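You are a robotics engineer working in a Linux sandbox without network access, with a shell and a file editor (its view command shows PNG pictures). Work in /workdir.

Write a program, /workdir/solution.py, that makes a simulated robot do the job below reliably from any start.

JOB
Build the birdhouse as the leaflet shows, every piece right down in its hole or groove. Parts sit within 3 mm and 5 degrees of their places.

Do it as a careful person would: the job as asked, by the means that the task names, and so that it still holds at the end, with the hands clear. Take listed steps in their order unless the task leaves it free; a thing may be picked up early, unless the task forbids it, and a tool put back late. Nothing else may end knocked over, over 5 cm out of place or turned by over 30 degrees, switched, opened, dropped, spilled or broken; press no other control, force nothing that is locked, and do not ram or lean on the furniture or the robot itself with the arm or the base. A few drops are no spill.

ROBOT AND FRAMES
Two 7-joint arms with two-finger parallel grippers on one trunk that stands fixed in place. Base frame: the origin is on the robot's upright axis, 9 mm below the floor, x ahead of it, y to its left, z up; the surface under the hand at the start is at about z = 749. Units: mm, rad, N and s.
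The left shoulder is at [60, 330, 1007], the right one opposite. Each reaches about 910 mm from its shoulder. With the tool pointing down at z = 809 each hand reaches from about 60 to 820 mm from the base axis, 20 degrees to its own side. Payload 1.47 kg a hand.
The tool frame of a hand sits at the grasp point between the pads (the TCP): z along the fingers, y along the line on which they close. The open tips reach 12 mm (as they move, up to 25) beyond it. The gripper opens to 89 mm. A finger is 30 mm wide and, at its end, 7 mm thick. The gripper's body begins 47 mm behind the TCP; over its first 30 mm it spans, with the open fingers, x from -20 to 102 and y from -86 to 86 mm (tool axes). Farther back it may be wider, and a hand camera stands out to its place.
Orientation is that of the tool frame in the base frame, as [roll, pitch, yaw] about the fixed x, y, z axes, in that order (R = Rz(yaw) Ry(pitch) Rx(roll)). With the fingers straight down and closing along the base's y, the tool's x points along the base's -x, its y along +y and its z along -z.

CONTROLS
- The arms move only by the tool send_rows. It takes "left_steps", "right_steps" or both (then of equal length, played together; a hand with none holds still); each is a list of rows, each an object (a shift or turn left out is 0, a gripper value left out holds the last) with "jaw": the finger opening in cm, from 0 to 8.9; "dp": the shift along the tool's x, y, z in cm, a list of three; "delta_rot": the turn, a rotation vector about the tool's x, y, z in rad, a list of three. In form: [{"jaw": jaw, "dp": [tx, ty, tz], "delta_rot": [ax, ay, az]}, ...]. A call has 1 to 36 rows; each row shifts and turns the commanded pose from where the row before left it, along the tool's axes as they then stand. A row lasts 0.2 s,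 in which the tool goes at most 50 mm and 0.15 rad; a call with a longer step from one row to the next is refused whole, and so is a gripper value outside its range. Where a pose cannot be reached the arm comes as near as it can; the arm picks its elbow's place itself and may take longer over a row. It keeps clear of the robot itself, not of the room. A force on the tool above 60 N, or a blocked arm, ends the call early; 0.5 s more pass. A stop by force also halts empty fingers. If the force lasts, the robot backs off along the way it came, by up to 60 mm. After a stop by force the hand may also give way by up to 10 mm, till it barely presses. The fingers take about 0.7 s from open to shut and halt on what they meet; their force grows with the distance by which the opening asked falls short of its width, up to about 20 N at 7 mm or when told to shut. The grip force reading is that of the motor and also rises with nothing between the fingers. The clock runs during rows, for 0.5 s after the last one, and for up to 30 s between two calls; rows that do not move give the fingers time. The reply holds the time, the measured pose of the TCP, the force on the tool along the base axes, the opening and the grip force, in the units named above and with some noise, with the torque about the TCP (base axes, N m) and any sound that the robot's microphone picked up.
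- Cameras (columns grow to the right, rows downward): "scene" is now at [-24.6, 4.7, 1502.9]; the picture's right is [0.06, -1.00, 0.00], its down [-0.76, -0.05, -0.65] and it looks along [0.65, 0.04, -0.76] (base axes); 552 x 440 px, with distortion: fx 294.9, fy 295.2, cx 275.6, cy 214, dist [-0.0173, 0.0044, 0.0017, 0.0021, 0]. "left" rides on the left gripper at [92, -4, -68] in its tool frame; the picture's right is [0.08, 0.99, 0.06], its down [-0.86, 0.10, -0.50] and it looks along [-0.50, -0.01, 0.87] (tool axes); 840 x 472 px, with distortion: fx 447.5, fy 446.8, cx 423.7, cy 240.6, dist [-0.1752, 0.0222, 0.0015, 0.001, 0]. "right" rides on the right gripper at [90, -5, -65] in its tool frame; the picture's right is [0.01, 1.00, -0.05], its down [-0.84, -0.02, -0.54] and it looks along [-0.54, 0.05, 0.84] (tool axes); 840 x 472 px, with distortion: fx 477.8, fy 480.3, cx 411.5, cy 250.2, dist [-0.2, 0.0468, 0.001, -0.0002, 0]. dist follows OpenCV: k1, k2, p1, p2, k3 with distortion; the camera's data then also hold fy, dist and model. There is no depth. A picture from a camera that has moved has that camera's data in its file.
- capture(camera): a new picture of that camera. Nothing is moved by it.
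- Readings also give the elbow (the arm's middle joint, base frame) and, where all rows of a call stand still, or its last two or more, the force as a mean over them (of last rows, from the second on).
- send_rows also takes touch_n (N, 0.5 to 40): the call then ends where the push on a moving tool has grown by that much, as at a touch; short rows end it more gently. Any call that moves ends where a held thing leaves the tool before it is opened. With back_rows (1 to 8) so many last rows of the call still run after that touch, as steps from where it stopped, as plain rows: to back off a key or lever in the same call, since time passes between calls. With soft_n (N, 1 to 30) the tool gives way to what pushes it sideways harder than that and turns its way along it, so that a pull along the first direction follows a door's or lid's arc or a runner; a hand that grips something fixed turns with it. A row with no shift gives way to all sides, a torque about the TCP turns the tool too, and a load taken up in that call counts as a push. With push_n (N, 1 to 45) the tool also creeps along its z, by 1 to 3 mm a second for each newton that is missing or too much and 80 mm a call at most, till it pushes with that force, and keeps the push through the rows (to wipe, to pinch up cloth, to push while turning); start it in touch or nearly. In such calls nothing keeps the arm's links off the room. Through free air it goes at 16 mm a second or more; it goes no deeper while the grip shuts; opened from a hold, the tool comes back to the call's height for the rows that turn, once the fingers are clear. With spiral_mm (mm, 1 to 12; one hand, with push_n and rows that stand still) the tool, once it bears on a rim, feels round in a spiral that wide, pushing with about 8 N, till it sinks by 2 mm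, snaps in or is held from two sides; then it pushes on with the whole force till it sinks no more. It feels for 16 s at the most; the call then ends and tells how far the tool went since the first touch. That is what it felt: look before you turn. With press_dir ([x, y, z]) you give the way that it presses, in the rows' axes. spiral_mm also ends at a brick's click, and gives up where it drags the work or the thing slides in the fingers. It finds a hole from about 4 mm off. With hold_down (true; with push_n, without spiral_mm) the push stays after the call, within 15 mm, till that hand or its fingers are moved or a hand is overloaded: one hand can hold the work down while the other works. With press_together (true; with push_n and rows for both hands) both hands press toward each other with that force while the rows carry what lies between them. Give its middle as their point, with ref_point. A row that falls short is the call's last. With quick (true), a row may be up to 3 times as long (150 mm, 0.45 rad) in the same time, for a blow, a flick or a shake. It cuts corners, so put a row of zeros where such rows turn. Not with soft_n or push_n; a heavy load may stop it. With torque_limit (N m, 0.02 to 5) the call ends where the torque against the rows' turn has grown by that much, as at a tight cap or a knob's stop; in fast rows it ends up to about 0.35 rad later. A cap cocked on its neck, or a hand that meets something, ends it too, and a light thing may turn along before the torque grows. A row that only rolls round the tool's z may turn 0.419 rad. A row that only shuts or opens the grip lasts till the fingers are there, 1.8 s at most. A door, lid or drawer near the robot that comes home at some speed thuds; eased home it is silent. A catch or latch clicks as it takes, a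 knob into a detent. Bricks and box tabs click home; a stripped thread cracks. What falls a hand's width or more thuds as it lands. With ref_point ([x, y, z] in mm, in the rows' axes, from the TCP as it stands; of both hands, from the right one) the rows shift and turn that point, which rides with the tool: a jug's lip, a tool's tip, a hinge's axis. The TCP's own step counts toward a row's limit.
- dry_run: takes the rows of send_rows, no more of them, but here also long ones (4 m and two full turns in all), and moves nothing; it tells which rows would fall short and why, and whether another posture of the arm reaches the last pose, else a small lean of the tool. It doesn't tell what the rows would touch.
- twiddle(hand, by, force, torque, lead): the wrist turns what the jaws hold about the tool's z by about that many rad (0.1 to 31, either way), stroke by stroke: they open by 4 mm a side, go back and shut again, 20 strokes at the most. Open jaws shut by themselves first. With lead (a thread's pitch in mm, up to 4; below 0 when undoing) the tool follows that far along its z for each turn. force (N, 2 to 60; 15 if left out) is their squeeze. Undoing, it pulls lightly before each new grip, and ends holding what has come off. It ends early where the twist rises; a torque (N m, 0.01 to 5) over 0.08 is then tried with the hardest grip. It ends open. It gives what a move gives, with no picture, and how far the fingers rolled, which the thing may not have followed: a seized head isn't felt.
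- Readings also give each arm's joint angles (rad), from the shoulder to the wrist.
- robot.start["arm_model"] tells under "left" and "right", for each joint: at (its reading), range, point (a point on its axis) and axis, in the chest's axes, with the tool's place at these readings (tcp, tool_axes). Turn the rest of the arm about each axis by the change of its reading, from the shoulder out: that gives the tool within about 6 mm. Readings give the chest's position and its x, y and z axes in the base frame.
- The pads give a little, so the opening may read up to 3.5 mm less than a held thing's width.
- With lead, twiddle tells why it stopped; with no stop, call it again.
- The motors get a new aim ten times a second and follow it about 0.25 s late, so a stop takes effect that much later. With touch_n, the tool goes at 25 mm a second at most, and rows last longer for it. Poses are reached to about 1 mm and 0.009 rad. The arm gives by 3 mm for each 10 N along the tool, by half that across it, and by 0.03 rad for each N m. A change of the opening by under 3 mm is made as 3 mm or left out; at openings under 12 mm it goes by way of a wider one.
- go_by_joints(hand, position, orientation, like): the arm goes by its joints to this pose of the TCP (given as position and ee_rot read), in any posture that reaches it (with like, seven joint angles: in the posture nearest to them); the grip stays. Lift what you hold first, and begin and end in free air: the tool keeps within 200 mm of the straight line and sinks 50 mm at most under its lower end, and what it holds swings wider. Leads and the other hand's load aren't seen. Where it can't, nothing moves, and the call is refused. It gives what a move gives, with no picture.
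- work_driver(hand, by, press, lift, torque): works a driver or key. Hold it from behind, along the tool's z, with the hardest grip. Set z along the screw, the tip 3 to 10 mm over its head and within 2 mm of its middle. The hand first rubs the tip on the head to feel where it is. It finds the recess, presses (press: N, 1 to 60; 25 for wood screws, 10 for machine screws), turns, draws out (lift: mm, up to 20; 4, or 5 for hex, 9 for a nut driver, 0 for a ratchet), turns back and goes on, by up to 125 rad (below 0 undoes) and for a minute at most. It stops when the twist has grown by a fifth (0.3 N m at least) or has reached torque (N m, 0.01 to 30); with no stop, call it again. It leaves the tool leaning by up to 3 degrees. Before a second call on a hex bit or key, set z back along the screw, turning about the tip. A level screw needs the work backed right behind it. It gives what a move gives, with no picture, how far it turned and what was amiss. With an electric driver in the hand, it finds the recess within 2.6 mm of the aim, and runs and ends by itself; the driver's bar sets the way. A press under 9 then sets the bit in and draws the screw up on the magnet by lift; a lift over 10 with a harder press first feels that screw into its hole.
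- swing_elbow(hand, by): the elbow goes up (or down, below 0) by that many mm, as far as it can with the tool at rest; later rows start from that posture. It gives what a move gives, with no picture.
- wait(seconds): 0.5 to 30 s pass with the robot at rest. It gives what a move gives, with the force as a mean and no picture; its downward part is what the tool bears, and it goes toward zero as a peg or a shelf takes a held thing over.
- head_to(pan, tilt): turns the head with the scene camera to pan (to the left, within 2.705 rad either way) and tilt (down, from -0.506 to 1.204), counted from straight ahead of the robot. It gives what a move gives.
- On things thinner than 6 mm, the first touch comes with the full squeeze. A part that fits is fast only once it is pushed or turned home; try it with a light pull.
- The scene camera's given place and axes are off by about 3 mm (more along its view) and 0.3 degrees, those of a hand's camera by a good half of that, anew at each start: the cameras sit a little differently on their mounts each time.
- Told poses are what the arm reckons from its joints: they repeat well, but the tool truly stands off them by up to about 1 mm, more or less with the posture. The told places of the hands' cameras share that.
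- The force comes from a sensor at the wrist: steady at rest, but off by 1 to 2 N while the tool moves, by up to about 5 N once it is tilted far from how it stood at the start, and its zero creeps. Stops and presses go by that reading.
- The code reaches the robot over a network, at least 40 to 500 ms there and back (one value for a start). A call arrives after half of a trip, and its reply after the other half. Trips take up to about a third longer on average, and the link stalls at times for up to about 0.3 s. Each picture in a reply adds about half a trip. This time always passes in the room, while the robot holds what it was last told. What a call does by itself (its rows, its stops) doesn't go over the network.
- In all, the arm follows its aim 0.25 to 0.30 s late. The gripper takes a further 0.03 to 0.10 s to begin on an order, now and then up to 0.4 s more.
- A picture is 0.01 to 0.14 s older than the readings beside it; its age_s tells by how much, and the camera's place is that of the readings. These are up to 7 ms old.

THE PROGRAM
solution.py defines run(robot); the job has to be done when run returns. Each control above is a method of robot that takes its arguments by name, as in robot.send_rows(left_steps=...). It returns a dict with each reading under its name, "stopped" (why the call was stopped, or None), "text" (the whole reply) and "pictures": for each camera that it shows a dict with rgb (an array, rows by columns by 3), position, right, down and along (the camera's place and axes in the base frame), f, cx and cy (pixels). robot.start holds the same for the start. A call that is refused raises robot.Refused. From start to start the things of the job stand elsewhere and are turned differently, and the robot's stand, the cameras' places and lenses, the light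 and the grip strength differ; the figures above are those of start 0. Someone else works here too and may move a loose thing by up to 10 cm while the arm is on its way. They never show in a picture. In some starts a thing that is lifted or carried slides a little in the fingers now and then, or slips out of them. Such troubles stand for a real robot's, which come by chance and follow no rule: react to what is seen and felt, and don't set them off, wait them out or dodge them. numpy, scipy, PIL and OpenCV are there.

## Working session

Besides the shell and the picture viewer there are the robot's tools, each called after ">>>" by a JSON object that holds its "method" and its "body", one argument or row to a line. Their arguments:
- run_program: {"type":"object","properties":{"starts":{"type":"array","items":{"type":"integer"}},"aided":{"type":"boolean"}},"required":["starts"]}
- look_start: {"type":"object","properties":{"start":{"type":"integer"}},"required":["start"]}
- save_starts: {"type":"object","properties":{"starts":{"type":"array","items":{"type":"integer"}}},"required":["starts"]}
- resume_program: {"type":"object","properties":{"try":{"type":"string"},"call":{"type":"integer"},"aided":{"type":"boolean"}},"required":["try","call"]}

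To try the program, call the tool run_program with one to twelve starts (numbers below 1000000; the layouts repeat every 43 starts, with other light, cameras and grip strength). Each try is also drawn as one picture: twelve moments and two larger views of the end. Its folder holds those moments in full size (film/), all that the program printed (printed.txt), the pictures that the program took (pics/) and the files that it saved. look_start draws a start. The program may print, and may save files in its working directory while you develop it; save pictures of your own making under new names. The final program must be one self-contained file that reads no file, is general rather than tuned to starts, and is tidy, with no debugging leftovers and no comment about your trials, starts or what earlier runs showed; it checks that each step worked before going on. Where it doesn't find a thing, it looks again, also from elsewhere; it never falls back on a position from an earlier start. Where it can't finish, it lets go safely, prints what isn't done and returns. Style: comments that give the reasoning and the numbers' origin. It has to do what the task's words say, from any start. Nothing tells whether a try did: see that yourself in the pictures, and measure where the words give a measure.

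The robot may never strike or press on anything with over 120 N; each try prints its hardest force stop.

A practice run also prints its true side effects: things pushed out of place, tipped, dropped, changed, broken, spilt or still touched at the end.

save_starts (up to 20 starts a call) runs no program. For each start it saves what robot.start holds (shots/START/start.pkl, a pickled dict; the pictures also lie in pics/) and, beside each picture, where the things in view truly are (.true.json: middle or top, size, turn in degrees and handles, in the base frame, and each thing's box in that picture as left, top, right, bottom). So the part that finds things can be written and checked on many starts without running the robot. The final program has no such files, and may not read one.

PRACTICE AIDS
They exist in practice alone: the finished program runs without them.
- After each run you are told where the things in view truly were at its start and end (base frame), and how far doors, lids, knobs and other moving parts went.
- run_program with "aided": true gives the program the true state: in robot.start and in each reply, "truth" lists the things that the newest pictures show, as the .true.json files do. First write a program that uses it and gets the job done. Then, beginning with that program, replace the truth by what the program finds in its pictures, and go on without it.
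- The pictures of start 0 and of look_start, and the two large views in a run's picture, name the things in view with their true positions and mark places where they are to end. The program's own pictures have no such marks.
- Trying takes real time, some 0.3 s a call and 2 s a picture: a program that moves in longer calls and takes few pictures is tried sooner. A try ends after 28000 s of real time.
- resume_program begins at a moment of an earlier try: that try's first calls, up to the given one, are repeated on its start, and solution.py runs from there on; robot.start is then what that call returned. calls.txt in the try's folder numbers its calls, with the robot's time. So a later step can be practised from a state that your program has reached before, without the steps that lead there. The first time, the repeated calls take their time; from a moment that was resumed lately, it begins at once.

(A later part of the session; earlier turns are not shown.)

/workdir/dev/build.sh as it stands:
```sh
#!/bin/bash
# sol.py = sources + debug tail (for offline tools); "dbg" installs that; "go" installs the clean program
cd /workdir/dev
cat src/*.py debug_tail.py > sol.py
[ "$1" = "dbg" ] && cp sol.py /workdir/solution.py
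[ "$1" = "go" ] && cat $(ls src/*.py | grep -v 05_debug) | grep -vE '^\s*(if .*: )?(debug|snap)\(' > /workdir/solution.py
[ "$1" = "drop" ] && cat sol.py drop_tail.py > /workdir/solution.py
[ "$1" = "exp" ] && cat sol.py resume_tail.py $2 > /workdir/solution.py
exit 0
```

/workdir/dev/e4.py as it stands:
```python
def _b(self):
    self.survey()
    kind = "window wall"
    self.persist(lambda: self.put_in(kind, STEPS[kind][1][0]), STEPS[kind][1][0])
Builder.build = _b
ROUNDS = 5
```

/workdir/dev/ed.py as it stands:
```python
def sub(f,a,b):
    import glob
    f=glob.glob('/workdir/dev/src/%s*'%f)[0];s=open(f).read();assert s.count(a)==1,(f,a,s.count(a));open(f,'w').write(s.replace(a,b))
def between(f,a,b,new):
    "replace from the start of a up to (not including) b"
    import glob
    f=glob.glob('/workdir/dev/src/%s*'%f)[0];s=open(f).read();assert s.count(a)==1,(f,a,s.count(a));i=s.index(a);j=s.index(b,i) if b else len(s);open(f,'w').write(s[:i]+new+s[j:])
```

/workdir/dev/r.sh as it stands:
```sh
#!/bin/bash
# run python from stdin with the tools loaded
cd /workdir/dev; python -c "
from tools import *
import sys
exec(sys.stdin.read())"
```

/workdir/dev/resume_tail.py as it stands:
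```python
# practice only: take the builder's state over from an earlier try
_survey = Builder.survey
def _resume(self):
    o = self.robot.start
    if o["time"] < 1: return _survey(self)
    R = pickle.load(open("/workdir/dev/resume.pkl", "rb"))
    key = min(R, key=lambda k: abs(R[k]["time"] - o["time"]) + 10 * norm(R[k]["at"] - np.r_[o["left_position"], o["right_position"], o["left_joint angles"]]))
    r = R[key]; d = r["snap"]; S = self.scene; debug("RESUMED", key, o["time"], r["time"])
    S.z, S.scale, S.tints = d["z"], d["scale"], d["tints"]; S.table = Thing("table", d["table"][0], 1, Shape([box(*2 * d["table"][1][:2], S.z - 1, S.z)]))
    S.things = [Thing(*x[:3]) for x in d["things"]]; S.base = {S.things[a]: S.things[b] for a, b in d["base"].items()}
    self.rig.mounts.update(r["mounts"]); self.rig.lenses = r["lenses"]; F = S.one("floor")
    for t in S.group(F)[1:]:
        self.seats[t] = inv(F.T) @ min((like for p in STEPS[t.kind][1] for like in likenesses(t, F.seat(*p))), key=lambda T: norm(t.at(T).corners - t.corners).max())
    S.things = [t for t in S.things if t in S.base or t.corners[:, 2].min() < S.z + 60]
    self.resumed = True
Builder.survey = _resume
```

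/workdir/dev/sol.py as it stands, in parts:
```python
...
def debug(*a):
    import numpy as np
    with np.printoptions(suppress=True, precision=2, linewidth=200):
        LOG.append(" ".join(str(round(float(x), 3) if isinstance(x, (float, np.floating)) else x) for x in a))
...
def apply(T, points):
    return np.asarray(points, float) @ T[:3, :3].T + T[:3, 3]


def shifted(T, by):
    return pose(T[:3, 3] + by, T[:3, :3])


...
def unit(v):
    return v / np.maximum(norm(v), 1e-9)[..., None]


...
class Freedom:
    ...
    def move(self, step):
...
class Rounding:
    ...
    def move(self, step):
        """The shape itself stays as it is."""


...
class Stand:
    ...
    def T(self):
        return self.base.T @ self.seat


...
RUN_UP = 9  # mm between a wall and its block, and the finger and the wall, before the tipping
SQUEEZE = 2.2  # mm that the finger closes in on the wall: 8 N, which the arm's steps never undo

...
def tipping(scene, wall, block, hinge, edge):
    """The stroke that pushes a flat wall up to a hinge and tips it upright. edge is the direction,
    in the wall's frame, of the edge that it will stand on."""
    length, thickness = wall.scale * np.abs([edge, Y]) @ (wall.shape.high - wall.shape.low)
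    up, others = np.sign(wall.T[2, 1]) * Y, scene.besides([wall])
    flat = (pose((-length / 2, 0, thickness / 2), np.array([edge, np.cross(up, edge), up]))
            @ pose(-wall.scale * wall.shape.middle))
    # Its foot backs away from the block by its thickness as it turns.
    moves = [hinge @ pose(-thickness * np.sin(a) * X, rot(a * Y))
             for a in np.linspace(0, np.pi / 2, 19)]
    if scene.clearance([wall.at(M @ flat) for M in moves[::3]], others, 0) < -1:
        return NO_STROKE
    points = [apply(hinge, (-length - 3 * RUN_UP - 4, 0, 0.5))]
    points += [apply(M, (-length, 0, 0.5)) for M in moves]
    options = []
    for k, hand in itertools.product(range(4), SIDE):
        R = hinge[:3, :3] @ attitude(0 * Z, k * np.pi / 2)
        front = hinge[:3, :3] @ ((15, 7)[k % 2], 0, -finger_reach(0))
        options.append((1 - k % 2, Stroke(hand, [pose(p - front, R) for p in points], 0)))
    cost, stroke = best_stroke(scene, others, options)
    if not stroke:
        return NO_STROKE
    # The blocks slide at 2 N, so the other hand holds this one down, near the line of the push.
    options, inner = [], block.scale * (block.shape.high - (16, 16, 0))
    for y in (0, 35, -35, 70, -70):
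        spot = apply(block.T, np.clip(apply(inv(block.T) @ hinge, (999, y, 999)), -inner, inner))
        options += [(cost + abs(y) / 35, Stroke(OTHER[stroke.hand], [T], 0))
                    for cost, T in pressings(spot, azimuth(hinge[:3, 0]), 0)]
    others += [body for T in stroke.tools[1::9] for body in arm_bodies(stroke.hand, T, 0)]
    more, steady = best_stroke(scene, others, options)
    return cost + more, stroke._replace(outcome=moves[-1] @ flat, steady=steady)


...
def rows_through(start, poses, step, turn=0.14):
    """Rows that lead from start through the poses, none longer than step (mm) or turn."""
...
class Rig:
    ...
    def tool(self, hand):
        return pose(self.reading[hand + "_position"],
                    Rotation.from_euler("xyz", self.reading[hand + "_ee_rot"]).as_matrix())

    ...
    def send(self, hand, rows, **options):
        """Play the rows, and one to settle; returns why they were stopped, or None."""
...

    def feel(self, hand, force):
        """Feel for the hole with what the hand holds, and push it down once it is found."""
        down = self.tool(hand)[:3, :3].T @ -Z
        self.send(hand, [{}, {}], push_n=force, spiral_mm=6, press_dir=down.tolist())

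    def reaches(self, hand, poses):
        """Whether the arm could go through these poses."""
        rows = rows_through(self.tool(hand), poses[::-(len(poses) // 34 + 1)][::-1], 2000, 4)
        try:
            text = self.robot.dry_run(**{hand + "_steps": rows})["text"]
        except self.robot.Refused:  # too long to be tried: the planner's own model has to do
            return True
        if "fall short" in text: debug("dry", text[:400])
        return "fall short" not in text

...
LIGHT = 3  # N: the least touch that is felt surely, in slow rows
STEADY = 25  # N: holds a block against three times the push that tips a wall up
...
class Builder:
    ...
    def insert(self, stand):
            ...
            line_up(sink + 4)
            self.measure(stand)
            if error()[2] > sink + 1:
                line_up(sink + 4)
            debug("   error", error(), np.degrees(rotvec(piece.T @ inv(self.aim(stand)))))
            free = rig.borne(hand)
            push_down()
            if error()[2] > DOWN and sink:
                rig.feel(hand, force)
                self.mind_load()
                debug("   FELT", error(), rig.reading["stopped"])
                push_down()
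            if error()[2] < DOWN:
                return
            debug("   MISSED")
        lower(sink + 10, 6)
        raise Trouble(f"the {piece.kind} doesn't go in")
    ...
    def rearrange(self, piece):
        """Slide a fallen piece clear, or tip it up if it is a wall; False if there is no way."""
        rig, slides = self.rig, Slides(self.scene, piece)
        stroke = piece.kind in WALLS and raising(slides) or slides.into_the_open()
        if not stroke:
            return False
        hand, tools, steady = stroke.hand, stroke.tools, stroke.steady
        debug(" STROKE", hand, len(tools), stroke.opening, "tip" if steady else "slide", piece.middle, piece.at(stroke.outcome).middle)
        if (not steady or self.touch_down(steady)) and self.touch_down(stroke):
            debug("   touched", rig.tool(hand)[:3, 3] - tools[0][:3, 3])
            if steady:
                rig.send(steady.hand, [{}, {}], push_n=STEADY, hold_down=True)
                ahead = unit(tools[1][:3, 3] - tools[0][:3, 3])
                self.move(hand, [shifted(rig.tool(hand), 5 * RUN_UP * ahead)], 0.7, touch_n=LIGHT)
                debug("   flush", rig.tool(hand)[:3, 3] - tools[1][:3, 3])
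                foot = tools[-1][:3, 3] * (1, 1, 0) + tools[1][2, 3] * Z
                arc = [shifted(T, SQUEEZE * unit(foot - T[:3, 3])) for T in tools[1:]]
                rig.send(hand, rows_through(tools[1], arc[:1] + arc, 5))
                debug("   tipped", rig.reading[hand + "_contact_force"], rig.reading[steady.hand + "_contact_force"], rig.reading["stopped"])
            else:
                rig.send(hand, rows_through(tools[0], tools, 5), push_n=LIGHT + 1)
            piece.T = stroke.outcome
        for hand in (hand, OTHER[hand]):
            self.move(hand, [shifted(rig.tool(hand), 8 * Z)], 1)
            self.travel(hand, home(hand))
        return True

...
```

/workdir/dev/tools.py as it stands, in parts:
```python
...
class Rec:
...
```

```bash
cd /workdir/dev; cat src/50_scene.py; cat src/05_debug.py debug_tail.py; ./r.sh <<'E'
r=Rec(21,'025')
print('\n'.join(r.log[-40:]))
for i,c in enumerate(r.calls):
    if c[0]=='send_rows' and not isinstance(c[2],str) and c[2].get('stopped'): print(i,{k:v for k,v in c[1].items() if 'steps' not in k},c[2]['stopped'][:200])
E
```

```text
# ----------------------------------------------------------------------------------------------
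# What stands where
# ----------------------------------------------------------------------------------------------

TABLE_GUESS = 745  # the height of the top as told, good to about 15 mm; it is then measured
PLAIN = 0.55  # a right pose has from this share of its edges borne out up to 0.9
SURE = 0.42  # halfway from there to 0.3, the most that a wrong pose gets by chance
LIKELY = 0.33  # enough for a thing that is looked for only where it is expected
LARGE = ("roof", "floor", "post rack", "wall rack", "ceiling", "leaflet")


class Trouble(Exception):
    """A step didn't work, and may be tried again."""


class Lost(Trouble):
    """A thing has to be looked for again."""

    def __init__(self, thing, why):
        super().__init__(f"the {thing.kind} {why}")
        self.thing = thing


class Stuck(Exception):
    """The job can't be finished."""


def carried(things, T):
    """Copies of things that stand together, with the first at T."""
    return [t.at(T @ inv(things[0].T) @ t.T) for t in things]


def adopt(things, copies):
    for thing, copy in zip(things, copies):
        thing.T, thing.scale = copy.T, copy.scale


class Scene:
    def __init__(self):
        self.z, self.scale = TABLE_GUESS, 1.0
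        self.table = None
        self.tints = {}  # of the table top, for each camera
        self.things = []
        self.base = {}  # for a piece, the rack or floor that it stands in

    def all(self, kind):
        return [t for t in self.things if t.kind == kind]

    def one(self, kind):
        return self.all(kind)[0]

    def group(self, thing):
        """The things that move as one with this thing, the lowest first."""
        base = self.base.get(thing, thing)
        return [base] + [t for t in self.things if self.base.get(t) is base]

    def besides(self, things):
        return [t for t in self.things if t not in things]

    def with_things(self, things):
        other = Scene()
        vars(other).update(vars(self), things=things)
        return other

    def free_seats(self, piece):
        """The places for the piece in its rack that no other piece takes up: (rack, pose)."""
        if piece.kind not in RACKS:
            return []
        name, depth, places = RACKS[piece.kind]
        rack = self.one(name)
        seats = [rack.seat(*at, RACK_TOP - depth) for at in places]
        return [(rack, T) for T in seats
                if all(piece.at(T).gap(t, 2) > 1 for t in self.besides([piece, rack]))]

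    def grid(self, z, step):
        return plane_grid(self.table.corners.min(0), self.table.corners.max(0), z, step)

    def inland(self, points):
        """How far the points are inside the table's outline, seen from above."""
        return (self.table.shape.high - np.abs(self.table.local(points)))[..., :2].min(-1)

    def overhang(self, thing):
        """How far a thing juts out over the table's far or side edges, where walls may stand."""
        normals, offsets = self.table.shape.normals[:4], self.table.shape.offsets[:4]
        away = normals @ self.table.local(np.zeros(3)) < offsets
        return (self.table.local(thing.corners) @ normals.T - offsets)[:, away].max()

    def clearance(self, bodies, things, enough):
        least = min(enough, *(body.corners[:, 2].min() - self.z for body in bodies))
        for body, thing in itertools.product(bodies, things):
            least = body.gap(thing, least)
        return least

    def rests(self, thing):
        return [pose(self.scale * T[:3, 3] + self.z * Z, T[:3, :3]) for T in thing.shape.rests()]

    def evidence(self, views, known):
        return [Evidence(view, self.tints[view.camera], known) for view in views]

    def find_table(self, views):
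        middle = plane_grid((350, -400), (750, 400), self.z, 8)
        for camera in {v.camera for v in views}:
            self.tints[camera] = table_tint([v for v in views if v.camera == camera], middle)
        grid = plane_grid((100, -1000), (1300, 1000), self.z, 8)
        green = mean_evidence(self.evidence(views, []), grid, TABLE) < -0.2
        green = cv2.morphologyEx(green.astype(np.uint8), cv2.MORPH_OPEN, np.ones((3, 3)))
        count, labels, stats, _ = cv2.connectedComponentsWithStats(green)
        if count < 2:
            raise Trouble("the table isn't in sight")
        top = grid[labels == 1 + stats[1:, cv2.CC_STAT_AREA].argmax()]
        centre, size, degrees = cv2.minAreaRect(top[:, :2].astype(np.float32))
        self.table = Thing("table", level(*centre, 0, np.radians(degrees)), 1.0,
                           Shape([box(*size, self.z - 1, self.z)]))

    def search(self, things, views, near=None, free=False, seats=(), surveying=False):
        """Look for things that stand together: (support of their edges, copies as found).

        They are sought on the table (within near, a place and a distance) and at the seats; if
        free, in any attitude up to the house's height."""
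        first, known = things[0], self.besides(things)
        evidence = self.evidence(views, known)
        for e in evidence * (not surveying):
            e.keep_to(self.table)
        big = first.shape.radius > 90
        rests = self.rests(first)[:1 if big and not free else None]
        points, normals, paints, _ = first.shape.surface_samples(400)
        paint = first.shape.paint
        heights = set()
        for rest in rests:
            upper = (paints == paint) & (normals @ rest[2, :3] > -0.5)
            heights.add(10 * round(apply(rest, first.scale * points[upper])[:, 2].mean() / 10))
        spots = []
        for z in self.z + np.arange(10, 160, 25) if free else sorted(heights):
            grid = self.grid(z, 8 if big else 4)
            allowed = self.inland(grid) > 0.35 * first.radius
            if near is not None:
                allowed &= norm((grid - near[0])[..., :2]) < near[1]
            spots += likely_spots(evidence, grid, allowed, paint, 0.8 * first.radius, 5)
        template = Template(things, big and not free)
        best = (-np.inf, 0.0, things)

        def contest(poses, sunk=surveying):
            nonlocal best
            for T in poses:
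                copies = carried(things, T)
                share, copy = self.try_pose(copies, views, known, free, surveying), copies[0]
                colour = template.scores(copy.T[None, :3, :3], copy.middle[None], evidence)[0]
                if (colour > 0.1 and share + 0.5 * colour > best[0]
                        and (sunk or self.clearance([copy], known, 0) > -4)):
                    best = (share + 0.5 * colour, share, copies)

        # By colour, the sides of these look much alike.
        ways = {"floor": (0, 1, 2, 3), "roof": (0, 1), "post rack": (0, 2)}.get(first.kind, (0,))
        contest(seats, True)
        for i, T in enumerate(rough_poses(first, template, rests, spots, evidence, free, 3)[:12]):
            if i < 2 or best[1] < PLAIN:
                contest(T @ level(0, 0, 0, k * np.pi / 2) for k in ways)
        if first.kind == "post rack":  # three of its posts also fit if it is taken one pitch off
            contest([best[2][0].seat(pitch, 0, 0) for pitch in (66, -66)])
        if len(rests) > 1 and best[1]:  # colour tells well where it lies, but hardly which way
            contest(rough_poses(first, template, rests, [best[2][0].middle], evidence, free, 12))
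        if first.kind in WALLS and best[1]:  # it is all but square
            middle = pose(first.scale * first.shape.middle)
            contest([best[2][0].T @ middle @ pose(R=rot(k * np.pi / 2 * Y)) @ inv(middle)
                     for k in (1, 2, 3)])
        return best[1:]

    def try_pose(self, things, views, known, free, surveying):
        """Fit things from a rough pose, and tell how well the pictures bear them out."""
        first = things[0]
        fresh = not self.besides(self.all("leaflet"))  # the table's height isn't measured yet
        unknown = fresh or first.kind == "leaflet"  # nor is the thing's scale
        tilt = 0.2 if free else 0.1 if tilt_of(first.T) > 0.5 else 0.0
        rise = 8 if free or fresh else 1
        turn = min(0.3, 15 / first.radius)
        freedoms = [Freedom(things, pose(first.middle if tilt else first.T[:3, 3]),
                            (8, 8, rise, tilt, tilt, turn, 0.06 * unknown))]
        as_told = [v.T for v in views]
        if surveying and first.radius > 60:
            freedoms += mount_errors(views)
        for reach in (24, 10) if unknown else (12,):
            fit(things, views, known, freedoms, reach, 8)
        share, amount = edge_support(things, views, known)
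        for view, T in zip(views, as_told):
            view.T = T
        return share * amount / (amount + 5)

    def kit(self, kind):
        """A new thing, with the pieces that come in it."""
        base = Thing(kind, pose(), self.scale)
        stock = {"post rack": ["post", "fence"], "wall rack": ["plain wall"]}.get(kind, [])
        return [base] + [Thing(name, base.seat(*at, RACK_TOP - RACKS[name][1]), self.scale)
                         for name in stock for at in RACKS[name][2]]

    def find_missing(self, views, enough):
        """Look for the large things not yet found, the plainest first; returns those still missing.

        Each one found explains a part of the views, so that the others may then stand out."""
        def missing():
            return [kind for kind in LARGE if not self.all(kind)]

        before = missing()
        for kind in before:
            share, things = self.search(self.kit(kind), views, surveying=True)
            debug("found", kind, share)
            if share > enough:
                self.things += things
                self.base.update({t: things[0] for t in things[1:]})
                if kind == "wall rack":
                    self.tell_walls(things[1:], views)
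                if kind in ("roof", "floor", "post rack"):
                    self.calibrate(views)
        return before if missing() == before else self.find_missing(views, enough)

    def tell_walls(self, walls, views):
        """Give the four walls the kinds whose paints fit them best, taken together."""
        total = Counter()
        for wall, kind in itertools.product(walls, set(WALLS)):
            points, normals, paints, _ = SHAPES[kind].surface_samples(400)
            points, normals = wall.world(points), normals @ wall.T[:3, :3].T
            for view in views:
                pixels = view.project(points)[0]
                facing = (normals * unit(view.eye - points)).sum(1)
                seen = (view.shows(pixels) & (facing > 0.2)
                        & ~hidden(view.eye, points, self.things + view.hands, wall))
                misfits = paint_misfits(tints(view.sample(pixels)), self.tints[view.camera])
                total[wall, kind] += (seen * facing) @ misfits[np.arange(len(paints)), paints]
        kinds = min(itertools.permutations(WALLS),
                    key=lambda kinds: sum(total[pair] for pair in zip(walls, kinds)))
        for wall, kind in zip(walls, kinds):
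            wall.kind, wall.shape = kind, SHAPES[kind]

    def calibrate(self, views):
        """Fit the things, the table's height, the kit's scale and the cameras' mounts at once."""
        things = self.besides(self.all("leaflet"))
        feet = [pose(self.group(t)[0].T[:3, 3]) for t in things]
        freedoms = [on_table(self.group(t), 3, 0.03) for t in things if t not in self.base]
        freedoms.append(Freedom(things, feet, (0, 0, 5, 0, 0, 0, 0.02)))
        fit(things, views, self.things, freedoms + mount_errors(views) + arm_errors(views), 8, 2)
        self.z, self.scale = things[0].T[2, 3], things[0].scale

    def track(self, thing, views):
        """Follow a small move of a thing, with all that stands with it; False if it is gone."""
        group = self.group(thing)
        copies, others = carried(group, group[0].T), self.besides(group)
        if edge_support([thing], views, self.things)[1] < 20:  # too little of it is in sight
            debug("   track", thing.kind, "unseen")
            return True
        askew = tilt_of(group[0].T) > 0.05
        spread = (3, 3, 0.3, 0.01 * askew, 0.01 * askew, 4 / group[0].radius)
        fit(copies, views, others, [Freedom(copies, pose(group[0].middle), spread)], 12, 6)
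        share = min(edge_support(some, views, others + copies)[0]
                    for some in (copies, [copies[group.index(thing)]]))
        debug("   track", thing.kind, share, copies[0].middle - group[0].middle)
        if share > LIKELY:
            adopt(group, copies)
        snap("track", self, views)
        return share > LIKELY

    def locate(self, thing, views, near, goal, enough):
        """Look for a thing that may have been moved or have fallen, even into its goal, and for
        whatever else in the views has moved. Returns whether it is found, and where it seems to be."""
        snap("refind", self, views)
        for base in self.besides(list(self.base) + [thing] * (thing.kind in HOLDS)):
            if not self.track(base, views):
                share, copies = self.search(self.group(base), views,
                                            near if base is thing else (base.middle, 160))
                debug("   refound", base.kind, share, copies[0].middle)
                if share > SURE:
                    adopt(self.group(base), copies)
                elif thing in self.group(base):
                    return False, copies[0].middle
        if thing.kind not in HOLDS or thing in self.base and self.track(thing, views):
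            return True, thing.middle
        self.base.pop(thing, None)
        racked = self.free_seats(thing)
        seats = [T for _, T in racked] + [goal, thing.T]
        share, (copy,) = self.search([thing], views, near, False, seats)
        near = (copy.middle, 0) if share > PLAIN else near
        other, (askew,) = self.search([thing], views, near, True, seats + [copy.T])
        debug("   refound", thing.kind, share, copy.middle, tilt_of(copy.T), "free", other, askew.middle, tilt_of(askew.T))
        if other > share + 0.08:  # with more freedom, a fit is always a little better
            share, copy = other, askew
        if share > enough:
            thing.T = copy.T
            self.base.update({thing: rack for rack, T in racked if apart(thing, T) < 8})
        snap("refind", self, views)
        return share > enough, copy.middle


LOG, SNAPS = [], []
def debug(*a):
    import numpy as np
    with np.printoptions(suppress=True, precision=2, linewidth=200):
        LOG.append(" ".join(str(round(float(x), 3) if isinstance(x, (float, np.floating)) else x) for x in a))
def snap(tag, scene, views):
    import numpy as np
    def pack(t):
        return (t.kind, t.T.copy(), t.scale, None if t.kind in SHAPES else t.shape.made)
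    if LOG: LOG[-1] += " #%d" % len(SNAPS)
    SNAPS.append(dict(tag=tag, z=scene.z, scale=scene.scale, tints=dict(scene.tints), table=(scene.table.T, scene.table.shape.high), things=[pack(t) for t in scene.things],
                      base={scene.things.index(a): scene.things.index(b) for a, b in scene.base.items()},
                      views=[(v.number, v.camera, v.T.copy(), v.tool, [pack(t) for t in v.hands], v.first) for v in views]))


import pickle, traceback, time
FOREARM.made = ("forearm", 0)
def _tag(fn, name):
    def f(o):
        s = fn(o); s.made = (name, o); return s
    return f
hand_shape = _tag(hand_shape, "hand"); bulk_shape = _tag(bulk_shape, "bulk")
PICS, CALLS = [], []
_init = View.__init__
def _view(self, picture, *a, **k):
    _init(self, picture, *a, **k); self.number = picture.get("number"); self.first = self.T.copy()
View.__init__ = _view
_LAST = {}
def _truth(things):
    for t in things:
        if any(w in t["name"] for w in ("floor", "block", "leaflet")):
            c = np.array(t["centre"]); o = _LAST.setdefault(t["name"], c)
            if norm(c - o) > 4: debug("   TRUTH MOVED", t["name"], c - o); _LAST[t["name"]] = c
class Recorder:
    def __init__(self, robot): self.r = robot; self.start = robot.start; self.Refused = robot.Refused
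    def __getattr__(self, name):
        def call(**k):
            try: out = getattr(self.r, name)(**k)
            except self.r.Refused as e:
                debug("REFUSED", name, str(e)[:300]); CALLS.append((name, k, str(e), len(LOG))); raise
            if name == "capture" and out.get("truth"): _truth(out["truth"])
            if "sound" in out.get("text", "") or "thud" in out.get("text", ""): debug("   HEARD", [l for l in out["text"].split("\n") if "sound" in l or "thud" in l])
            for p in (out.get("pictures") or {}).values():
                p["number"] = len(PICS); PICS.append({**p, "rgb": cv2.imencode(".png", p["rgb"])[1]})
            CALLS.append((name, k, {**out, "pictures": {c: p["number"] for c, p in (out.get("pictures") or {}).items()}}, len(LOG)))
            return out
        return call
_run = run
def run(robot):
    t = time.process_time()
    try: _run(Recorder(robot))
    except Exception:
        debug(traceback.format_exc()); print(LOG[-1][-200:])
    open("log.txt", "w").write("\n".join(LOG) + "\n")
    pickle.dump(dict(pics=PICS, calls=CALLS, snaps=SNAPS, start={k: v for k, v in robot.start.items() if k != "pictures"}), open("rec.pkl", "wb"))
    print("cpu %.0f pics %d calls %d" % (time.process_time() - t, len(PICS), len(CALLS)))
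View.rgb = property(lambda self: self.fine / np.float32(128))
   track ceiling 0.69 [-0.36 -0.42 -0.14] #23
   track leaflet 0.76 [0.28 0.02 0.01] #24
   track perch unseen
   track chimney 0.447 [ 0.17 -0.05  0.  ] #25
   refound window wall 0.711 [410.04 -21.45 753.06] 1.557 free 0.711 [410.04 -21.45 753.07] 1.557 #26
 STROKE right 20 0 tip [410.04 -21.45 753.06] [467.46 -20.67 796.85]
   touched [ 0.31 -0.63  0.15]
   flush [-27.61  -3.88   0.35]
   tipped [-0.7, 0.1, -0.2] [1.1, 11.3, 22.9] None
   travel off left [0.7 0.6 6.9] [-0.01 -0.02  0.  ] [ 340.  410. 1100.] [0.127, -0.644, -0.274, 2.217, -0.155, 1.567, -0.093]
   FIND window wall [467.46 -20.67 796.85]
   TRUTH MOVED birdhouse floor [-1. -5.  0.] #27
   track roof 0.672 [-0.02  0.21 -0.06] #28
   track floor 0.701 [ 0.07 -1.82 -0.04] #29
   track post rack 0.614 [-0.15 -0.05 -0.17] #30
   track wall rack 0.492 [ 0.23  0.33 -0.13] #31
   track ceiling 0.71 [-0.07  0.03 -0.19] #32
   track leaflet 0.752 [-0.19 -0.12 -0.04] #33
   track perch unseen
   track chimney 0.447 [ 0.21 -0.23  0.  ] #34
   refound window wall 0.722 [409.91 -21.35 752.91] 1.557 free 0.721 [409.91 -21.35 752.92] 1.557 #35
 STROKE right 20 0 tip [409.91 -21.35 752.91] [467.45 -22.24 796.85]
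   touched [-0.23 -0.91  0.05]
   flush [-25.46  -4.18   0.25]
   tipped [-0.3, 0.0, 0.0] [-3.4, 6.1, 26.7] None
   travel off left [-4.7  4.7  8. ] [ 0.01 -0.01 -0.  ] [ 340.  410. 1100.] [0.131, -0.674, -0.257, 2.241, -0.169, 1.566, -0.066]
   FIND window wall [467.45 -22.24 796.85]
   TRUTH MOVED birdhouse floor [-3. -6.  0.] #36
   track roof 0.682 [ 0.26 -0.06  0.04] #37
   track floor 0.217 [-1.67 -3.    0.21] #38
   refound floor 0.189 [563.47  -8.3  760.33]
   track post rack 0.624 [ 0.17 -0.03  0.12] #39
   track wall rack 0.49 [-0.14 -0.22  0.1 ] #40
   track ceiling 0.708 [ 0.15 -0.26 -0.02] #41
   track leaflet 0.744 [ 0.42 -0.1  -0.01] #42
   track perch unseen
   track chimney 0.479 [ 0.38 -0.11  0.  ] #43
   refound window wall 0.698 [409.99 -21.47 753.13] 1.562 free 0.698 [410.   -21.47 753.13] 1.562 #44
GAVE UP too many tries have failed

6 {'touch_n': 3} stopped in row 11 (right hand): the force on the tool changed by as much as was asked; the commanded pose now lies on the row's line, as far along as the tool got
46 {'touch_n': 3} stopped in row 13 (right hand): the force on the tool changed by as much as was asked; the commanded pose now lies on the row's line, as far along as the tool got
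85 {'touch_n': 3} stopped in row 17 (left hand): the force on the tool changed by as much as was asked; the commanded pose now lies on the row's line, as far along as the tool got
91 {'touch_n': 3} stopped in row 13 (right hand): the force on the tool changed by as much as was asked; the commanded pose now lies on the row's line, as far along as the tool got
93 {'touch_n': 3} stopped in row 7 (right hand): the force on the tool changed by as much as was asked; the commanded pose now lies on the row's line, as far along as the tool got
133 {'touch_n': 3} stopped in row 16 (left hand): the force on the tool changed by as much as was asked; the commanded pose now lies on the row's line, as far along as the tool got
139 {'touch_n': 3} stopped in row 13 (right hand): the force on the tool changed by as much as was asked; the commanded pose now lies on the row's line, as far along as the tool got
141 {'touch_n': 3} stopped in row 7 (right hand): the force on the tool changed by as much as was asked; the commanded pose now lies on the row's line, as far along as the tool got
178 {'touch_n': 3} stopped in row 15 (left hand): the force on the tool changed by as much as was asked; the commanded pose now lies on the row's line, as far along as the tool got
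184 {'touch_n': 3} stopped in row 13 (right hand): the force on the tool changed by as much as was asked; the commanded pose now lies on the row's line, as far along as the tool got
186 {'touch_n': 3} stopped in row 11 (right hand): the force on the tool changed by as much as was asked; the commanded pose now lies on the row's line, as far along as the tool got
```

```bash
cd /workdir/dev; ./r.sh <<'E'
r=Rec(21,'025')
for i in list(range(84,97))+list(range(132,144)):
    c=r.calls[i];o=c[2]
    if c[0]=='send_rows':
        print(i,{k:(v if 'steps' not in k else len(v)) for k,v in c[1].items()},np.array(o['right_position']),o['right_contact_force'],np.array(o['left_position']),o['left_contact_force'],(o['stopped'] or '')[:30])
print(r.calls[92][2]['text'][:1500])
E
```

```text
84 {'left_steps': 3, 'touch_n': 6} [ 339.5 -410.4 1101. ] [-0.3, -0.1, 0.0] [640.1  11.1 801.1] [0.6, -0.7, 0.4] 
85 {'left_steps': 22, 'touch_n': 3} [ 339.5 -410.4 1101. ] [-0.4, -0.2, 0.1] [641.4  12.  793.7] [0.6, -0.5, 1.3] stopped in row 17 (left hand):
86 {'right_steps': 2} [ 339.5 -410.4 1101. ] [-0.2, 0.0, 0.0] [641.5  12.  793.8] [0.6, -0.6, 0.6] 
87 {'right_steps': 15} [ 338.6  -35.7 1101.4] [0.0, -0.2, 0.1] [641.5  12.  793.8] [0.7, -0.9, 0.8] 
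89 {'right_steps': 36, 'touch_n': 6} [338.4 -37.8 813.7] [-0.1, -0.1, -0.2] [641.5  12.  793.8] [0.6, -0.6, 0.6] 
90 {'right_steps': 5, 'touch_n': 6} [338.5 -38.6 781.1] [-0.1, -0.1, -0.1] [641.5  11.9 793.8] [0.6, -0.7, 0.7] 
91 {'right_steps': 23, 'touch_n': 3} [338.1 -37.4 774.4] [-0.1, 0.2, -0.1] [641.5  11.9 793.8] [0.7, -0.7, 0.6] stopped in row 13 (right hand)
92 {'left_steps': 3, 'push_n': 25, 'hold_down': True} [337.9 -37.4 774.5] [-0.2, 0.0, -0.3] [641.9   9.7 793.9] [-0.3, 8.0, 19.0] 
93 {'right_steps': 36, 'touch_n': 3} [340.9 -36.4 774.5] [-0.1, 0.2, 0.0] [641.9   9.5 793.9] [0.4, 10.8, 23.3] stopped in row 7 (right hand):
94 {'right_steps': 36} [422.3 -24.5 866. ] [-0.3, 0.0, -0.3] [641.8   9.4 793.9] [0.2, 10.8, 23.1] 
95 {'right_steps': 3} [430.  -23.1 866.9] [-0.4, 0.1, -0.2] [641.8   9.4 793.9] [0.1, 10.8, 23.1] 
96 {'right_steps': 9} [429.8 -22.9 874.2] [-0.2, 0.2, -0.1] [641.8   9.4 793.9] [0.2, 10.8, 23.3] 
132 {'left_steps': 2, 'touch_n': 6} [ 340.1 -410.3 1098.8] [-0.2, -0.1, 0.0] [640.2   6.9 801.8] [0.5, -0.4, 0.1] 
133 {'left_steps': 23, 'touch_n': 3} [ 340.1 -410.3 1098.9] [-0.2, 0.1, 0.0] [641.5   7.7 793.5] [0.5, -0.4, 1.0] stopped in row 16 (left hand):
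134 {'right_steps': 2} [ 340.1 -410.3 1098.9] [-0.2, 0.0, -0.2] [641.6   7.7 793.5] [0.4, -0.4, 0.6] 
135 {'right_steps': 15} [ 338.9  -38.  1098.5] [0.0, -0.3, -0.1] [641.6   7.8 793.6] [0.5, -0.5, 0.3] 
137 {'right_steps': 36, 'touch_n': 6} [339.  -39.5 805.7] [-0.3, -0.2, -0.1] [641.6   7.6 793.6] [0.6, -0.4, 0.3] 
138 {'right_steps': 4, 'touch_n': 6} [339.  -39.3 781.7] [-0.2, 0.0, -0.1] [641.6   7.7 793.5] [0.6, -0.5, 0.2] 
139 {'right_steps': 24, 'touch_n': 3} [339.1 -38.7 774.4] [-0.2, 0.1, 0.1] [641.6   7.6 793.5] [0.6, -0.4, 0.4] stopped in row 13 (right hand)
140 {'left_steps': 3, 'push_n': 25, 'hold_down': True} [338.9 -38.6 774.4] [-0.2, -0.1, -0.2] [641.9   5.7 793.7] [0.8, 8.5, 18.5] 
141 {'right_steps': 36, 'touch_n': 3} [341.9 -37.8 774.6] [-0.3, -0.2, -0.1] [641.9   5.3 793.7] [1.2, 11.3, 22.8] stopped in row 7 (right hand):
142 {'right_steps': 36} [423.4 -27.4 866.6] [-0.2, -0.1, -0.1] [641.9   5.3 793.7] [0.9, 11.3, 22.9] 
143 {'right_steps': 3} [431.3 -25.8 866.4] [-0.7, 0.1, -0.2] [641.9   5.3 793.7] [1.1, 11.3, 22.9] 
time: 937.5
left_position: [641.9, 9.7, 793.9]
left_ee_rot: [2.546, -0.007, -0.637]
left_contact_force: [-0.3, 8.0, 19.0]
left_mean force: [-0.43, 5.53, 12.5]
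left_still pressing with: 25
left_wrist_torque: [0.26, 0.21, -0.2]
left_opening: 0.0
left_gripper_force: 22.6
left_joint angles: [0.202, 1.073, 0.227, 0.983, 0.382, 1.302, -0.449]
left_elbow: [334.1, 261.9, 1101.9]
right_position: [337.9, -37.4, 774.5]
right_ee_rot: [-3.136, -0.002, 1.707]
right_contact_force: [-0.2, 0.0, -0.3]
right_mean force: [-0.1, 0.12, -0.28]
right_wrist_torque: [0.0, -0.03, 0.0]
right_opening: 0.0
right_gripper_force: 19.2
right_joint angles: [0.721, 0.164, 0.086, 2.491, -0.019, 0.49, -0.885]
right_elbow: [132.0, -260.9, 1287.9]
left joints allow a turn about the tool's z of: [2.967, -3.665]
chest position: [-0.5, 0.2, 1006.9]
chest axes: [[1.0, 0.0, 0.0004], [0.0, 1.0, -0.0002], [-0.0004, 0.0002, 1.0]]
head pan, tilt: [0.0, 0.899]
```

```bash
cd /workdir/dev; python - <<'E'
from ed import *
between('80','            if steady:\n                rig.send(steady.hand','            else:\n                rig.send(hand, rows_through(tools[0]','''            if steady:
                self.move(hand, [shifted(rig.tool(hand), 1.2 * Z)], 2)
                rig.press(steady.hand, [{}, {}], STEADY, hold_down=True)
                ahead = unit(tools[1][:3, 3] - tools[0][:3, 3])
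                self.move(hand, [shifted(rig.tool(hand), 5 * RUN_UP * ahead)], 0.7, touch_n=LIGHT)
                debug("   flush", rig.tool(hand)[:3, 3] - tools[1][:3, 3], rig.reading[hand + "_contact_force"])
                foot = tools[-1][:3, 3] * (1, 1, 0) + tools[1][2, 3] * Z
                arc = [shifted(T, SQUEEZE * unit(foot - T[:3, 3])) for T in tools[1:]]
                if abs((rig.tool(hand) - tools[1])[:3, 3] @ ahead) < 4:
                    way = [tools[1]] + arc[:1] + arc
                    for i in range(0, len(way) - 1, 2):
                        rig.send(hand, rows_through(way[i], way[i + 1:i + 3], 5))
                        debug("   tipped", i, rig.reading[hand + "_contact_force"], rig.reading[steady.hand + "_contact_force"], rig.reading["stopped"])
''')
sub('80','rig.send(hand, rows_through(tools[0], tools, 5), push_n=LIGHT + 1)','rig.press(hand, rows_through(tools[0], tools, 5), LIGHT + 1)')
sub('80','self.move(hand, [shifted(rig.tool(hand), 8 * Z)], 1)','self.move(hand, [shifted(rig.tool(hand), 16 * Z)], 1)')
between('70','    def feel(','    def reaches','''    def press(self, hand, rows, force, **options):
        """Play the rows while the tool presses straight down with the force."""
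        down = self.tool(hand)[:3, :3].T @ -Z
        return self.send(hand, rows, push_n=force, press_dir=down.tolist(), **options)

''')
sub('80','rig.feel(hand, force)','rig.press(hand, [{}, {}], force, spiral_mm=6)')
E
sed -i 's/ROUNDS = 5/ROUNDS = 4/' e4.py; ./build.sh exp e4.py
```

```text
(no output)
```

>>> {"method": "resume_program", "body": {
  "try": "016_start21",
  "call": 353,
  "aided": true
}}

```text
start 21: the program ran to its end; ended at 1197 s after 200 calls; force stops 0; side effects: house wall was dropped, not set down; picture: runs/026_start21/film.png
truly, at the start (base frame, mm): birdhouse floor middle [559.0, 13.0, 761.0], turned -172.0 degrees; grooved corner post middle [626.0, -154.0, 819.0], turned 104.0 degrees; grooved corner post middle [642.0, -215.0, 819.0], turned 104.0 degrees; grooved corner post middle [658.0, -277.0, 819.0], turned 104.0 degrees; grooved corner post middle [674.0, -339.0, 819.0], turned 104.0 degrees; pink door wall middle [676.0, 345.0, 807.0], turned 63.0 degrees; cream window wall middle [753.0, 305.0, 807.0], turned -117.0 degrees; green plain wall middle [619.0, 236.0, 807.0], turned -117.0 degrees; cream window wall middle [696.0, 196.0, 807.0], turned 63.0 degrees; picket fence middle [549.0, -183.0, 785.0], turned 104.0 degrees; picket fence middle [593.0, -351.0, 785.0], turned 104.0 degrees; yellow perch middle [801.0, -375.0, 777.0], turned 111.0 degrees; pine ceiling board middle [425.0, -352.0, 766.0], turned 69.0 degrees; blue roof middle [489.0, 253.0, 792.0], turned 57.0 degrees; red chimney middle [691.0, -436.0, 772.0], turned 96.0 degrees; post block middle [608.0, -257.0, 762.0], turned -76.0 degrees
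truly, at the end (base frame, mm): birdhouse floor middle [561.0, 12.0, 761.0], turned -172.0 degrees; grooved corner post middle [610.0, 47.0, 817.0], turned 97.0 degrees; grooved corner post middle [505.0, 33.0, 817.0], turned -172.0 degrees; grooved corner post middle [624.0, -58.0, 817.0], turned -172.0 degrees; grooved corner post middle [519.0, -72.0, 817.0], turned -172.0 degrees; pink door wall middle [676.0, 345.0, 807.0], turned 63.0 degrees; cream window wall middle [425.0, -25.0, 753.0], turned 98.0 degrees; green plain wall middle [615.0, 237.0, 807.0], turned -117.0 degrees; cream window wall middle [696.0, 196.0, 807.0], turned 63.0 degrees; picket fence middle [549.0, -183.0, 785.0], turned 105.0 degrees; picket fence middle [592.0, -351.0, 785.0], turned 105.0 degrees; yellow perch middle [801.0, -375.0, 777.0], turned 111.0 degrees; pine ceiling board middle [425.0, -352.0, 766.0], turned 69.0 degrees; blue roof middle [489.0, 253.0, 792.0], turned 57.0 degrees; red chimney middle [691.0, -436.0, 772.0], turned 96.0 degrees
Stopped, as too many tries have failed. Not built in: plain wall, window wall, door wall, perch, fence, ceiling, roof, chimney.
cpu 56 pics 20 calls 200
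```

```bash
cd /workdir/dev; grep -v "track " ../runs/026_start21/log.txt
```

```text
RESUMED 016:21:94 684.1 684.1
 STROKE right 19 50 slide [409.66 100.54 764.09] [417.66 -27.46 764.09]
   unwound [ 0.24  0.43  0.9   1.25 -0.33  1.62  0.92] [ 0.68  0.32  0.27  1.26 -0.08  1.58  0.77]
   touched [-0.26  1.06  2.08]
   FIND window wall [417.66 -27.46 764.09]
   unwound [ 0.31  0.05  0.66  2.02 -0.1   1.02 -1.42] [ 0.66  0.04  0.31  2.02 -0.08  1.02 -1.43] #0
   refound window wall 0.759 [392.58  -1.98 752.89] 1.557 free 0.759 [392.58  -1.98 752.9 ] 1.557 #8
 STROKE right 9 50 slide [392.58  -1.98 752.89] [416.58 -25.98 752.89]
   touched [ 0.42 -0.82  0.  ]
   FIND window wall [416.58 -25.98 752.89]
   unwound [ 0.54  0.04  0.43  2.03 -0.08  1.01 -1.43] [ 0.54  0.04  0.43  2.03 -0.08  1.01 -1.43]
   unwound [-0.06  0.02  0.39  1.66  0.27  1.53  1.25] [-0.06  0.02  0.39  1.66  0.27  1.53  1.25] #9
   refound window wall 0.715 [418.57 -25.36 752.95] 1.561 free 0.714 [418.57 -25.36 752.96] 1.561 #17
 STROKE right 20 0 tip [418.57 -25.36 752.95] [467.8  -18.69 796.85]
   touched [ 0.4  -0.61  0.25]
   flush [ 1.   -0.48  1.75] [-0.2, 0.1, -0.1]
   tipped 0 [-3.7, -0.5, 0.8] [-7.0, 5.1, 23.7] None
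   tipped 2 [-3.2, -0.3, 0.2] [-7.0, 4.9, 23.7] None
   tipped 4 [-2.3, -0.2, 0.5] [-7.0, 4.9, 23.8] None
   tipped 6 [-0.1, 0.0, -0.2] [-7.0, 5.0, 23.8] None
   tipped 8 [-0.1, 0.0, 0.0] [-7.0, 4.9, 23.8] None
   tipped 10 [-0.2, -0.3, -0.2] [-7.1, 4.9, 23.7] None
   tipped 12 [-0.1, 0.0, 0.0] [-6.9, 5.0, 23.7] None
   tipped 14 [-0.2, -0.1, -0.1] [-6.9, 4.9, 23.7] None
   tipped 16 [0.1, 0.2, -0.2] [-6.9, 4.8, 23.6] None
   tipped 18 [0.0, -0.1, -0.2] [-6.9, 5.0, 23.6] None
   FIND window wall [467.8  -18.69 796.85] #18
   refound window wall 0.732 [422.89 -24.06 752.91] 1.561 free 0.731 [422.89 -24.06 752.91] 1.561 #26
 STROKE right 20 0 tip [422.89 -24.06 752.91] [468.74 -19.19 796.85]
   touched [0.28 0.13 0.15]
   flush [0.97 0.49 1.75] [-1.2, -0.4, -0.2]
   tipped 0 [-4.1, -0.4, 0.1] [-7.1, 5.6, 23.9] None
   tipped 2 [-3.0, -0.2, 0.1] [-7.3, 5.5, 24.0] None
   tipped 4 [-1.2, -0.7, 0.0] [-6.8, 5.4, 23.9] None
   tipped 6 [-0.4, -0.2, -0.2] [-7.0, 5.4, 24.0] None
   tipped 8 [-0.3, -0.1, -0.2] [-7.1, 5.5, 24.0] None
   tipped 10 [-0.2, -0.3, -0.3] [-7.0, 5.4, 23.9] None
   tipped 12 [-0.2, -0.1, 0.0] [-7.0, 5.3, 24.0] None
   tipped 14 [-0.3, -0.1, -0.3] [-7.0, 5.4, 23.8] None
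   tipped 16 [-0.2, 0.1, 0.0] [-7.0, 5.3, 23.9] None
   tipped 18 [-0.5, -0.1, -0.3] [-6.9, 5.4, 23.9] None
   FIND window wall [468.74 -19.19 796.85] #27
   refound window wall 0.71 [424.51 -24.57 753.1 ] 1.56 free 0.708 [424.5  -24.57 753.11] 1.56 #35
GAVE UP too many tries have failed
```

```bash
cd /workdir/dev; python - <<'E'
from ed import *
sub('65','SQUEEZE = 2.2','SQUEEZE = 3.8')
sub('65','(-length - 3 * RUN_UP - 4, 0, 0.5)','(-length - 3 * RUN_UP - 4, 0, 2)')
sub('65','apply(M, (-length, 0, 0.5))','apply(M, (-length, 0, 2))')
E
sed -i 's/ROUNDS = 4/ROUNDS = 2/' e4.py; ./build.sh exp e4.py; python mkres.py 026:21:17
```

```text
026:21:17 try 026_start21 call 431 431 883.5 s send_rows 883.5
```

>>> {"method": "resume_program", "body": {
  "try": "026_start21",
  "call": 431,
  "aided": true
}}

```text
start 21: the program ran to its end; ended at 1194 s after 121 calls; force stops 0; side effects: house wall was dropped, not set down; picture: runs/027_start21/film.png
truly, at the start (base frame, mm): birdhouse floor middle [559.0, 13.0, 761.0], turned -172.0 degrees; grooved corner post middle [626.0, -154.0, 819.0], turned 104.0 degrees; grooved corner post middle [642.0, -215.0, 819.0], turned 104.0 degrees; grooved corner post middle [658.0, -277.0, 819.0], turned 104.0 degrees; grooved corner post middle [674.0, -339.0, 819.0], turned 104.0 degrees; pink door wall middle [676.0, 345.0, 807.0], turned 63.0 degrees; cream window wall middle [753.0, 305.0, 807.0], turned -117.0 degrees; green plain wall middle [619.0, 236.0, 807.0], turned -117.0 degrees; cream window wall middle [696.0, 196.0, 807.0], turned 63.0 degrees; picket fence middle [549.0, -183.0, 785.0], turned 104.0 degrees; picket fence middle [593.0, -351.0, 785.0], turned 104.0 degrees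; yellow perch middle [801.0, -375.0, 777.0], turned 111.0 degrees; pine ceiling board middle [425.0, -352.0, 766.0], turned 69.0 degrees; blue roof middle [489.0, 253.0, 792.0], turned 57.0 degrees; red chimney middle [691.0, -436.0, 772.0], turned 96.0 degrees; post block middle [608.0, -257.0, 762.0], turned -76.0 degrees
truly, at the end (base frame, mm): birdhouse floor middle [562.0, 12.0, 761.0], turned -172.0 degrees; grooved corner post middle [611.0, 47.0, 817.0], turned 97.0 degrees; grooved corner post middle [506.0, 33.0, 817.0], turned -172.0 degrees; grooved corner post middle [625.0, -58.0, 817.0], turned -172.0 degrees; grooved corner post middle [520.0, -72.0, 817.0], turned -172.0 degrees; pink door wall middle [676.0, 345.0, 807.0], turned 63.0 degrees; cream window wall middle [425.0, -24.0, 753.0], turned 98.0 degrees; green plain wall middle [615.0, 237.0, 807.0], turned -117.0 degrees; cream window wall middle [696.0, 196.0, 807.0], turned 63.0 degrees; picket fence middle [549.0, -183.0, 785.0], turned 105.0 degrees; picket fence middle [592.0, -351.0, 785.0], turned 105.0 degrees; yellow perch middle [801.0, -375.0, 777.0], turned 111.0 degrees; pine ceiling board middle [425.0, -352.0, 766.0], turned 69.0 degrees; blue roof middle [489.0, 253.0, 792.0], turned 57.0 degrees; red chimney middle [691.0, -436.0, 772.0], turned 96.0 degrees
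Stopped, as too many tries have failed. Not built in: plain wall, window wall, door wall, perch, fence, ceiling, roof, chimney.
cpu 30 pics 10 calls 121
```

```bash
cd /workdir/dev; grep -v "track " ../runs/027_start21/log.txt
```

```text
RESUMED 026:21:17 883.5 883.5
 STROKE right 20 0 tip [418.57 -25.36 752.95] [467.8  -18.69 796.85]
   touched [-0.   -0.51 -1.35]
   flush [ 1.   -0.38 -0.05] [-0.5, -0.3, -0.3]
   tipped 0 [-5.6, -1.0, 1.7] [-6.8, 3.5, 23.9] None
   tipped 2 [-3.8, 0.0, 0.2] [-6.7, 3.6, 24.0] None
   tipped 4 [-3.7, -0.4, 0.9] [-6.5, 4.0, 24.0] None
   tipped 6 [-3.1, -0.7, 1.2] [-6.1, 3.8, 23.8] None
   tipped 8 [-4.3, -0.6, 2.7] [-5.8, 3.6, 23.7] None
   tipped 10 [-2.9, -0.4, 3.0] [-6.0, 3.6, 23.6] None
   tipped 12 [-2.9, -1.2, 3.6] [-5.9, 3.6, 23.6] None
   tipped 14 [-1.6, -0.2, 3.4] [-5.7, 3.5, 23.7] None
   tipped 16 [-1.4, -0.5, 5.2] [-5.7, 3.6, 23.6] None
   tipped 18 [-0.2, -0.6, 4.7] [-5.9, 3.7, 23.6] None
   FIND window wall [467.8  -18.69 796.85] #0
   refound window wall 0.737 [417.61 -24.46 753.11] 1.564 free 0.736 [417.61 -24.46 753.12] 1.564 #8
 STROKE right 20 0 tip [417.61 -24.46 753.11] [469.53 -19.54 796.85]
   touched [ 0.19 -0.08 -1.15]
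   flush [0.58 0.78 0.45] [-0.7, -0.3, -0.2]
   tipped 0 [-6.0, -1.2, 1.6] [-6.2, 4.2, 23.9] None
   tipped 2 [-4.6, 0.0, 0.5] [-5.9, 4.3, 23.8] None
   tipped 4 [-4.6, 0.0, 1.0] [-6.0, 4.2, 23.8] None
   tipped 6 [-0.4, -0.2, -0.1] [-6.0, 4.3, 23.9] None
   tipped 8 [-0.4, -0.2, -0.4] [-6.0, 4.2, 24.0] None
   tipped 10 [-0.3, -0.1, -0.1] [-6.0, 4.3, 23.9] None
   tipped 12 [-0.4, -0.1, -0.1] [-6.1, 4.2, 24.0] None
   tipped 14 [-0.1, 0.1, 0.0] [-6.0, 4.1, 23.7] None
   tipped 16 [-0.5, -0.2, 0.0] [-5.9, 4.3, 23.9] None
   tipped 18 [-0.3, -0.3, -0.1] [-6.1, 4.2, 23.8] None
   FIND window wall [469.53 -19.54 796.85] #9
   refound window wall 0.701 [425.03 -23.39 753.07] 1.56 free 0.702 [425.03 -23.39 753.08] 1.56 #17
GAVE UP too many tries have failed
```

```bash
cd /workdir/dev; python - <<'E'
from ed import *
sub('65','SQUEEZE = 3.8','SQUEEZE = 5')
sub('65','(-length - 3 * RUN_UP - 4, 0, 2)','(-length - 3 * RUN_UP - 4, 0, 1.5)')
sub('65','''apply(M, (-length, 0, 2)) for M in moves]''','''apply(M, (-length, 0, 1.5)) for M in moves]
    points += [apply(hinge, (3, 0, length))]  # a little past upright, it can't fall back''')
sub('65','np.linspace(0, np.pi / 2, 19)','np.linspace(0, np.pi / 2, 10)')
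sub('65','stroke.tools[1::9]','stroke.tools[1::5]')
between('80','                    way = [tools[1]] + arc[:1]','            else:\n                rig.press(hand, rows','''                    rig.send(hand, rows_through(tools[1], arc[:1] + arc, 20))
                    debug("   tipped", rig.reading[hand + "_contact_force"], rig.reading[steady.hand + "_contact_force"], rig.reading["stopped"])
''')
sub('80','shifted(rig.tool(hand), 1.2 * Z)','shifted(rig.tool(hand), Z)')
E
sed -i 's/ROUNDS = 2/ROUNDS = 4/' e4.py; ./build.sh exp e4.py
```

```text
(no output)
```

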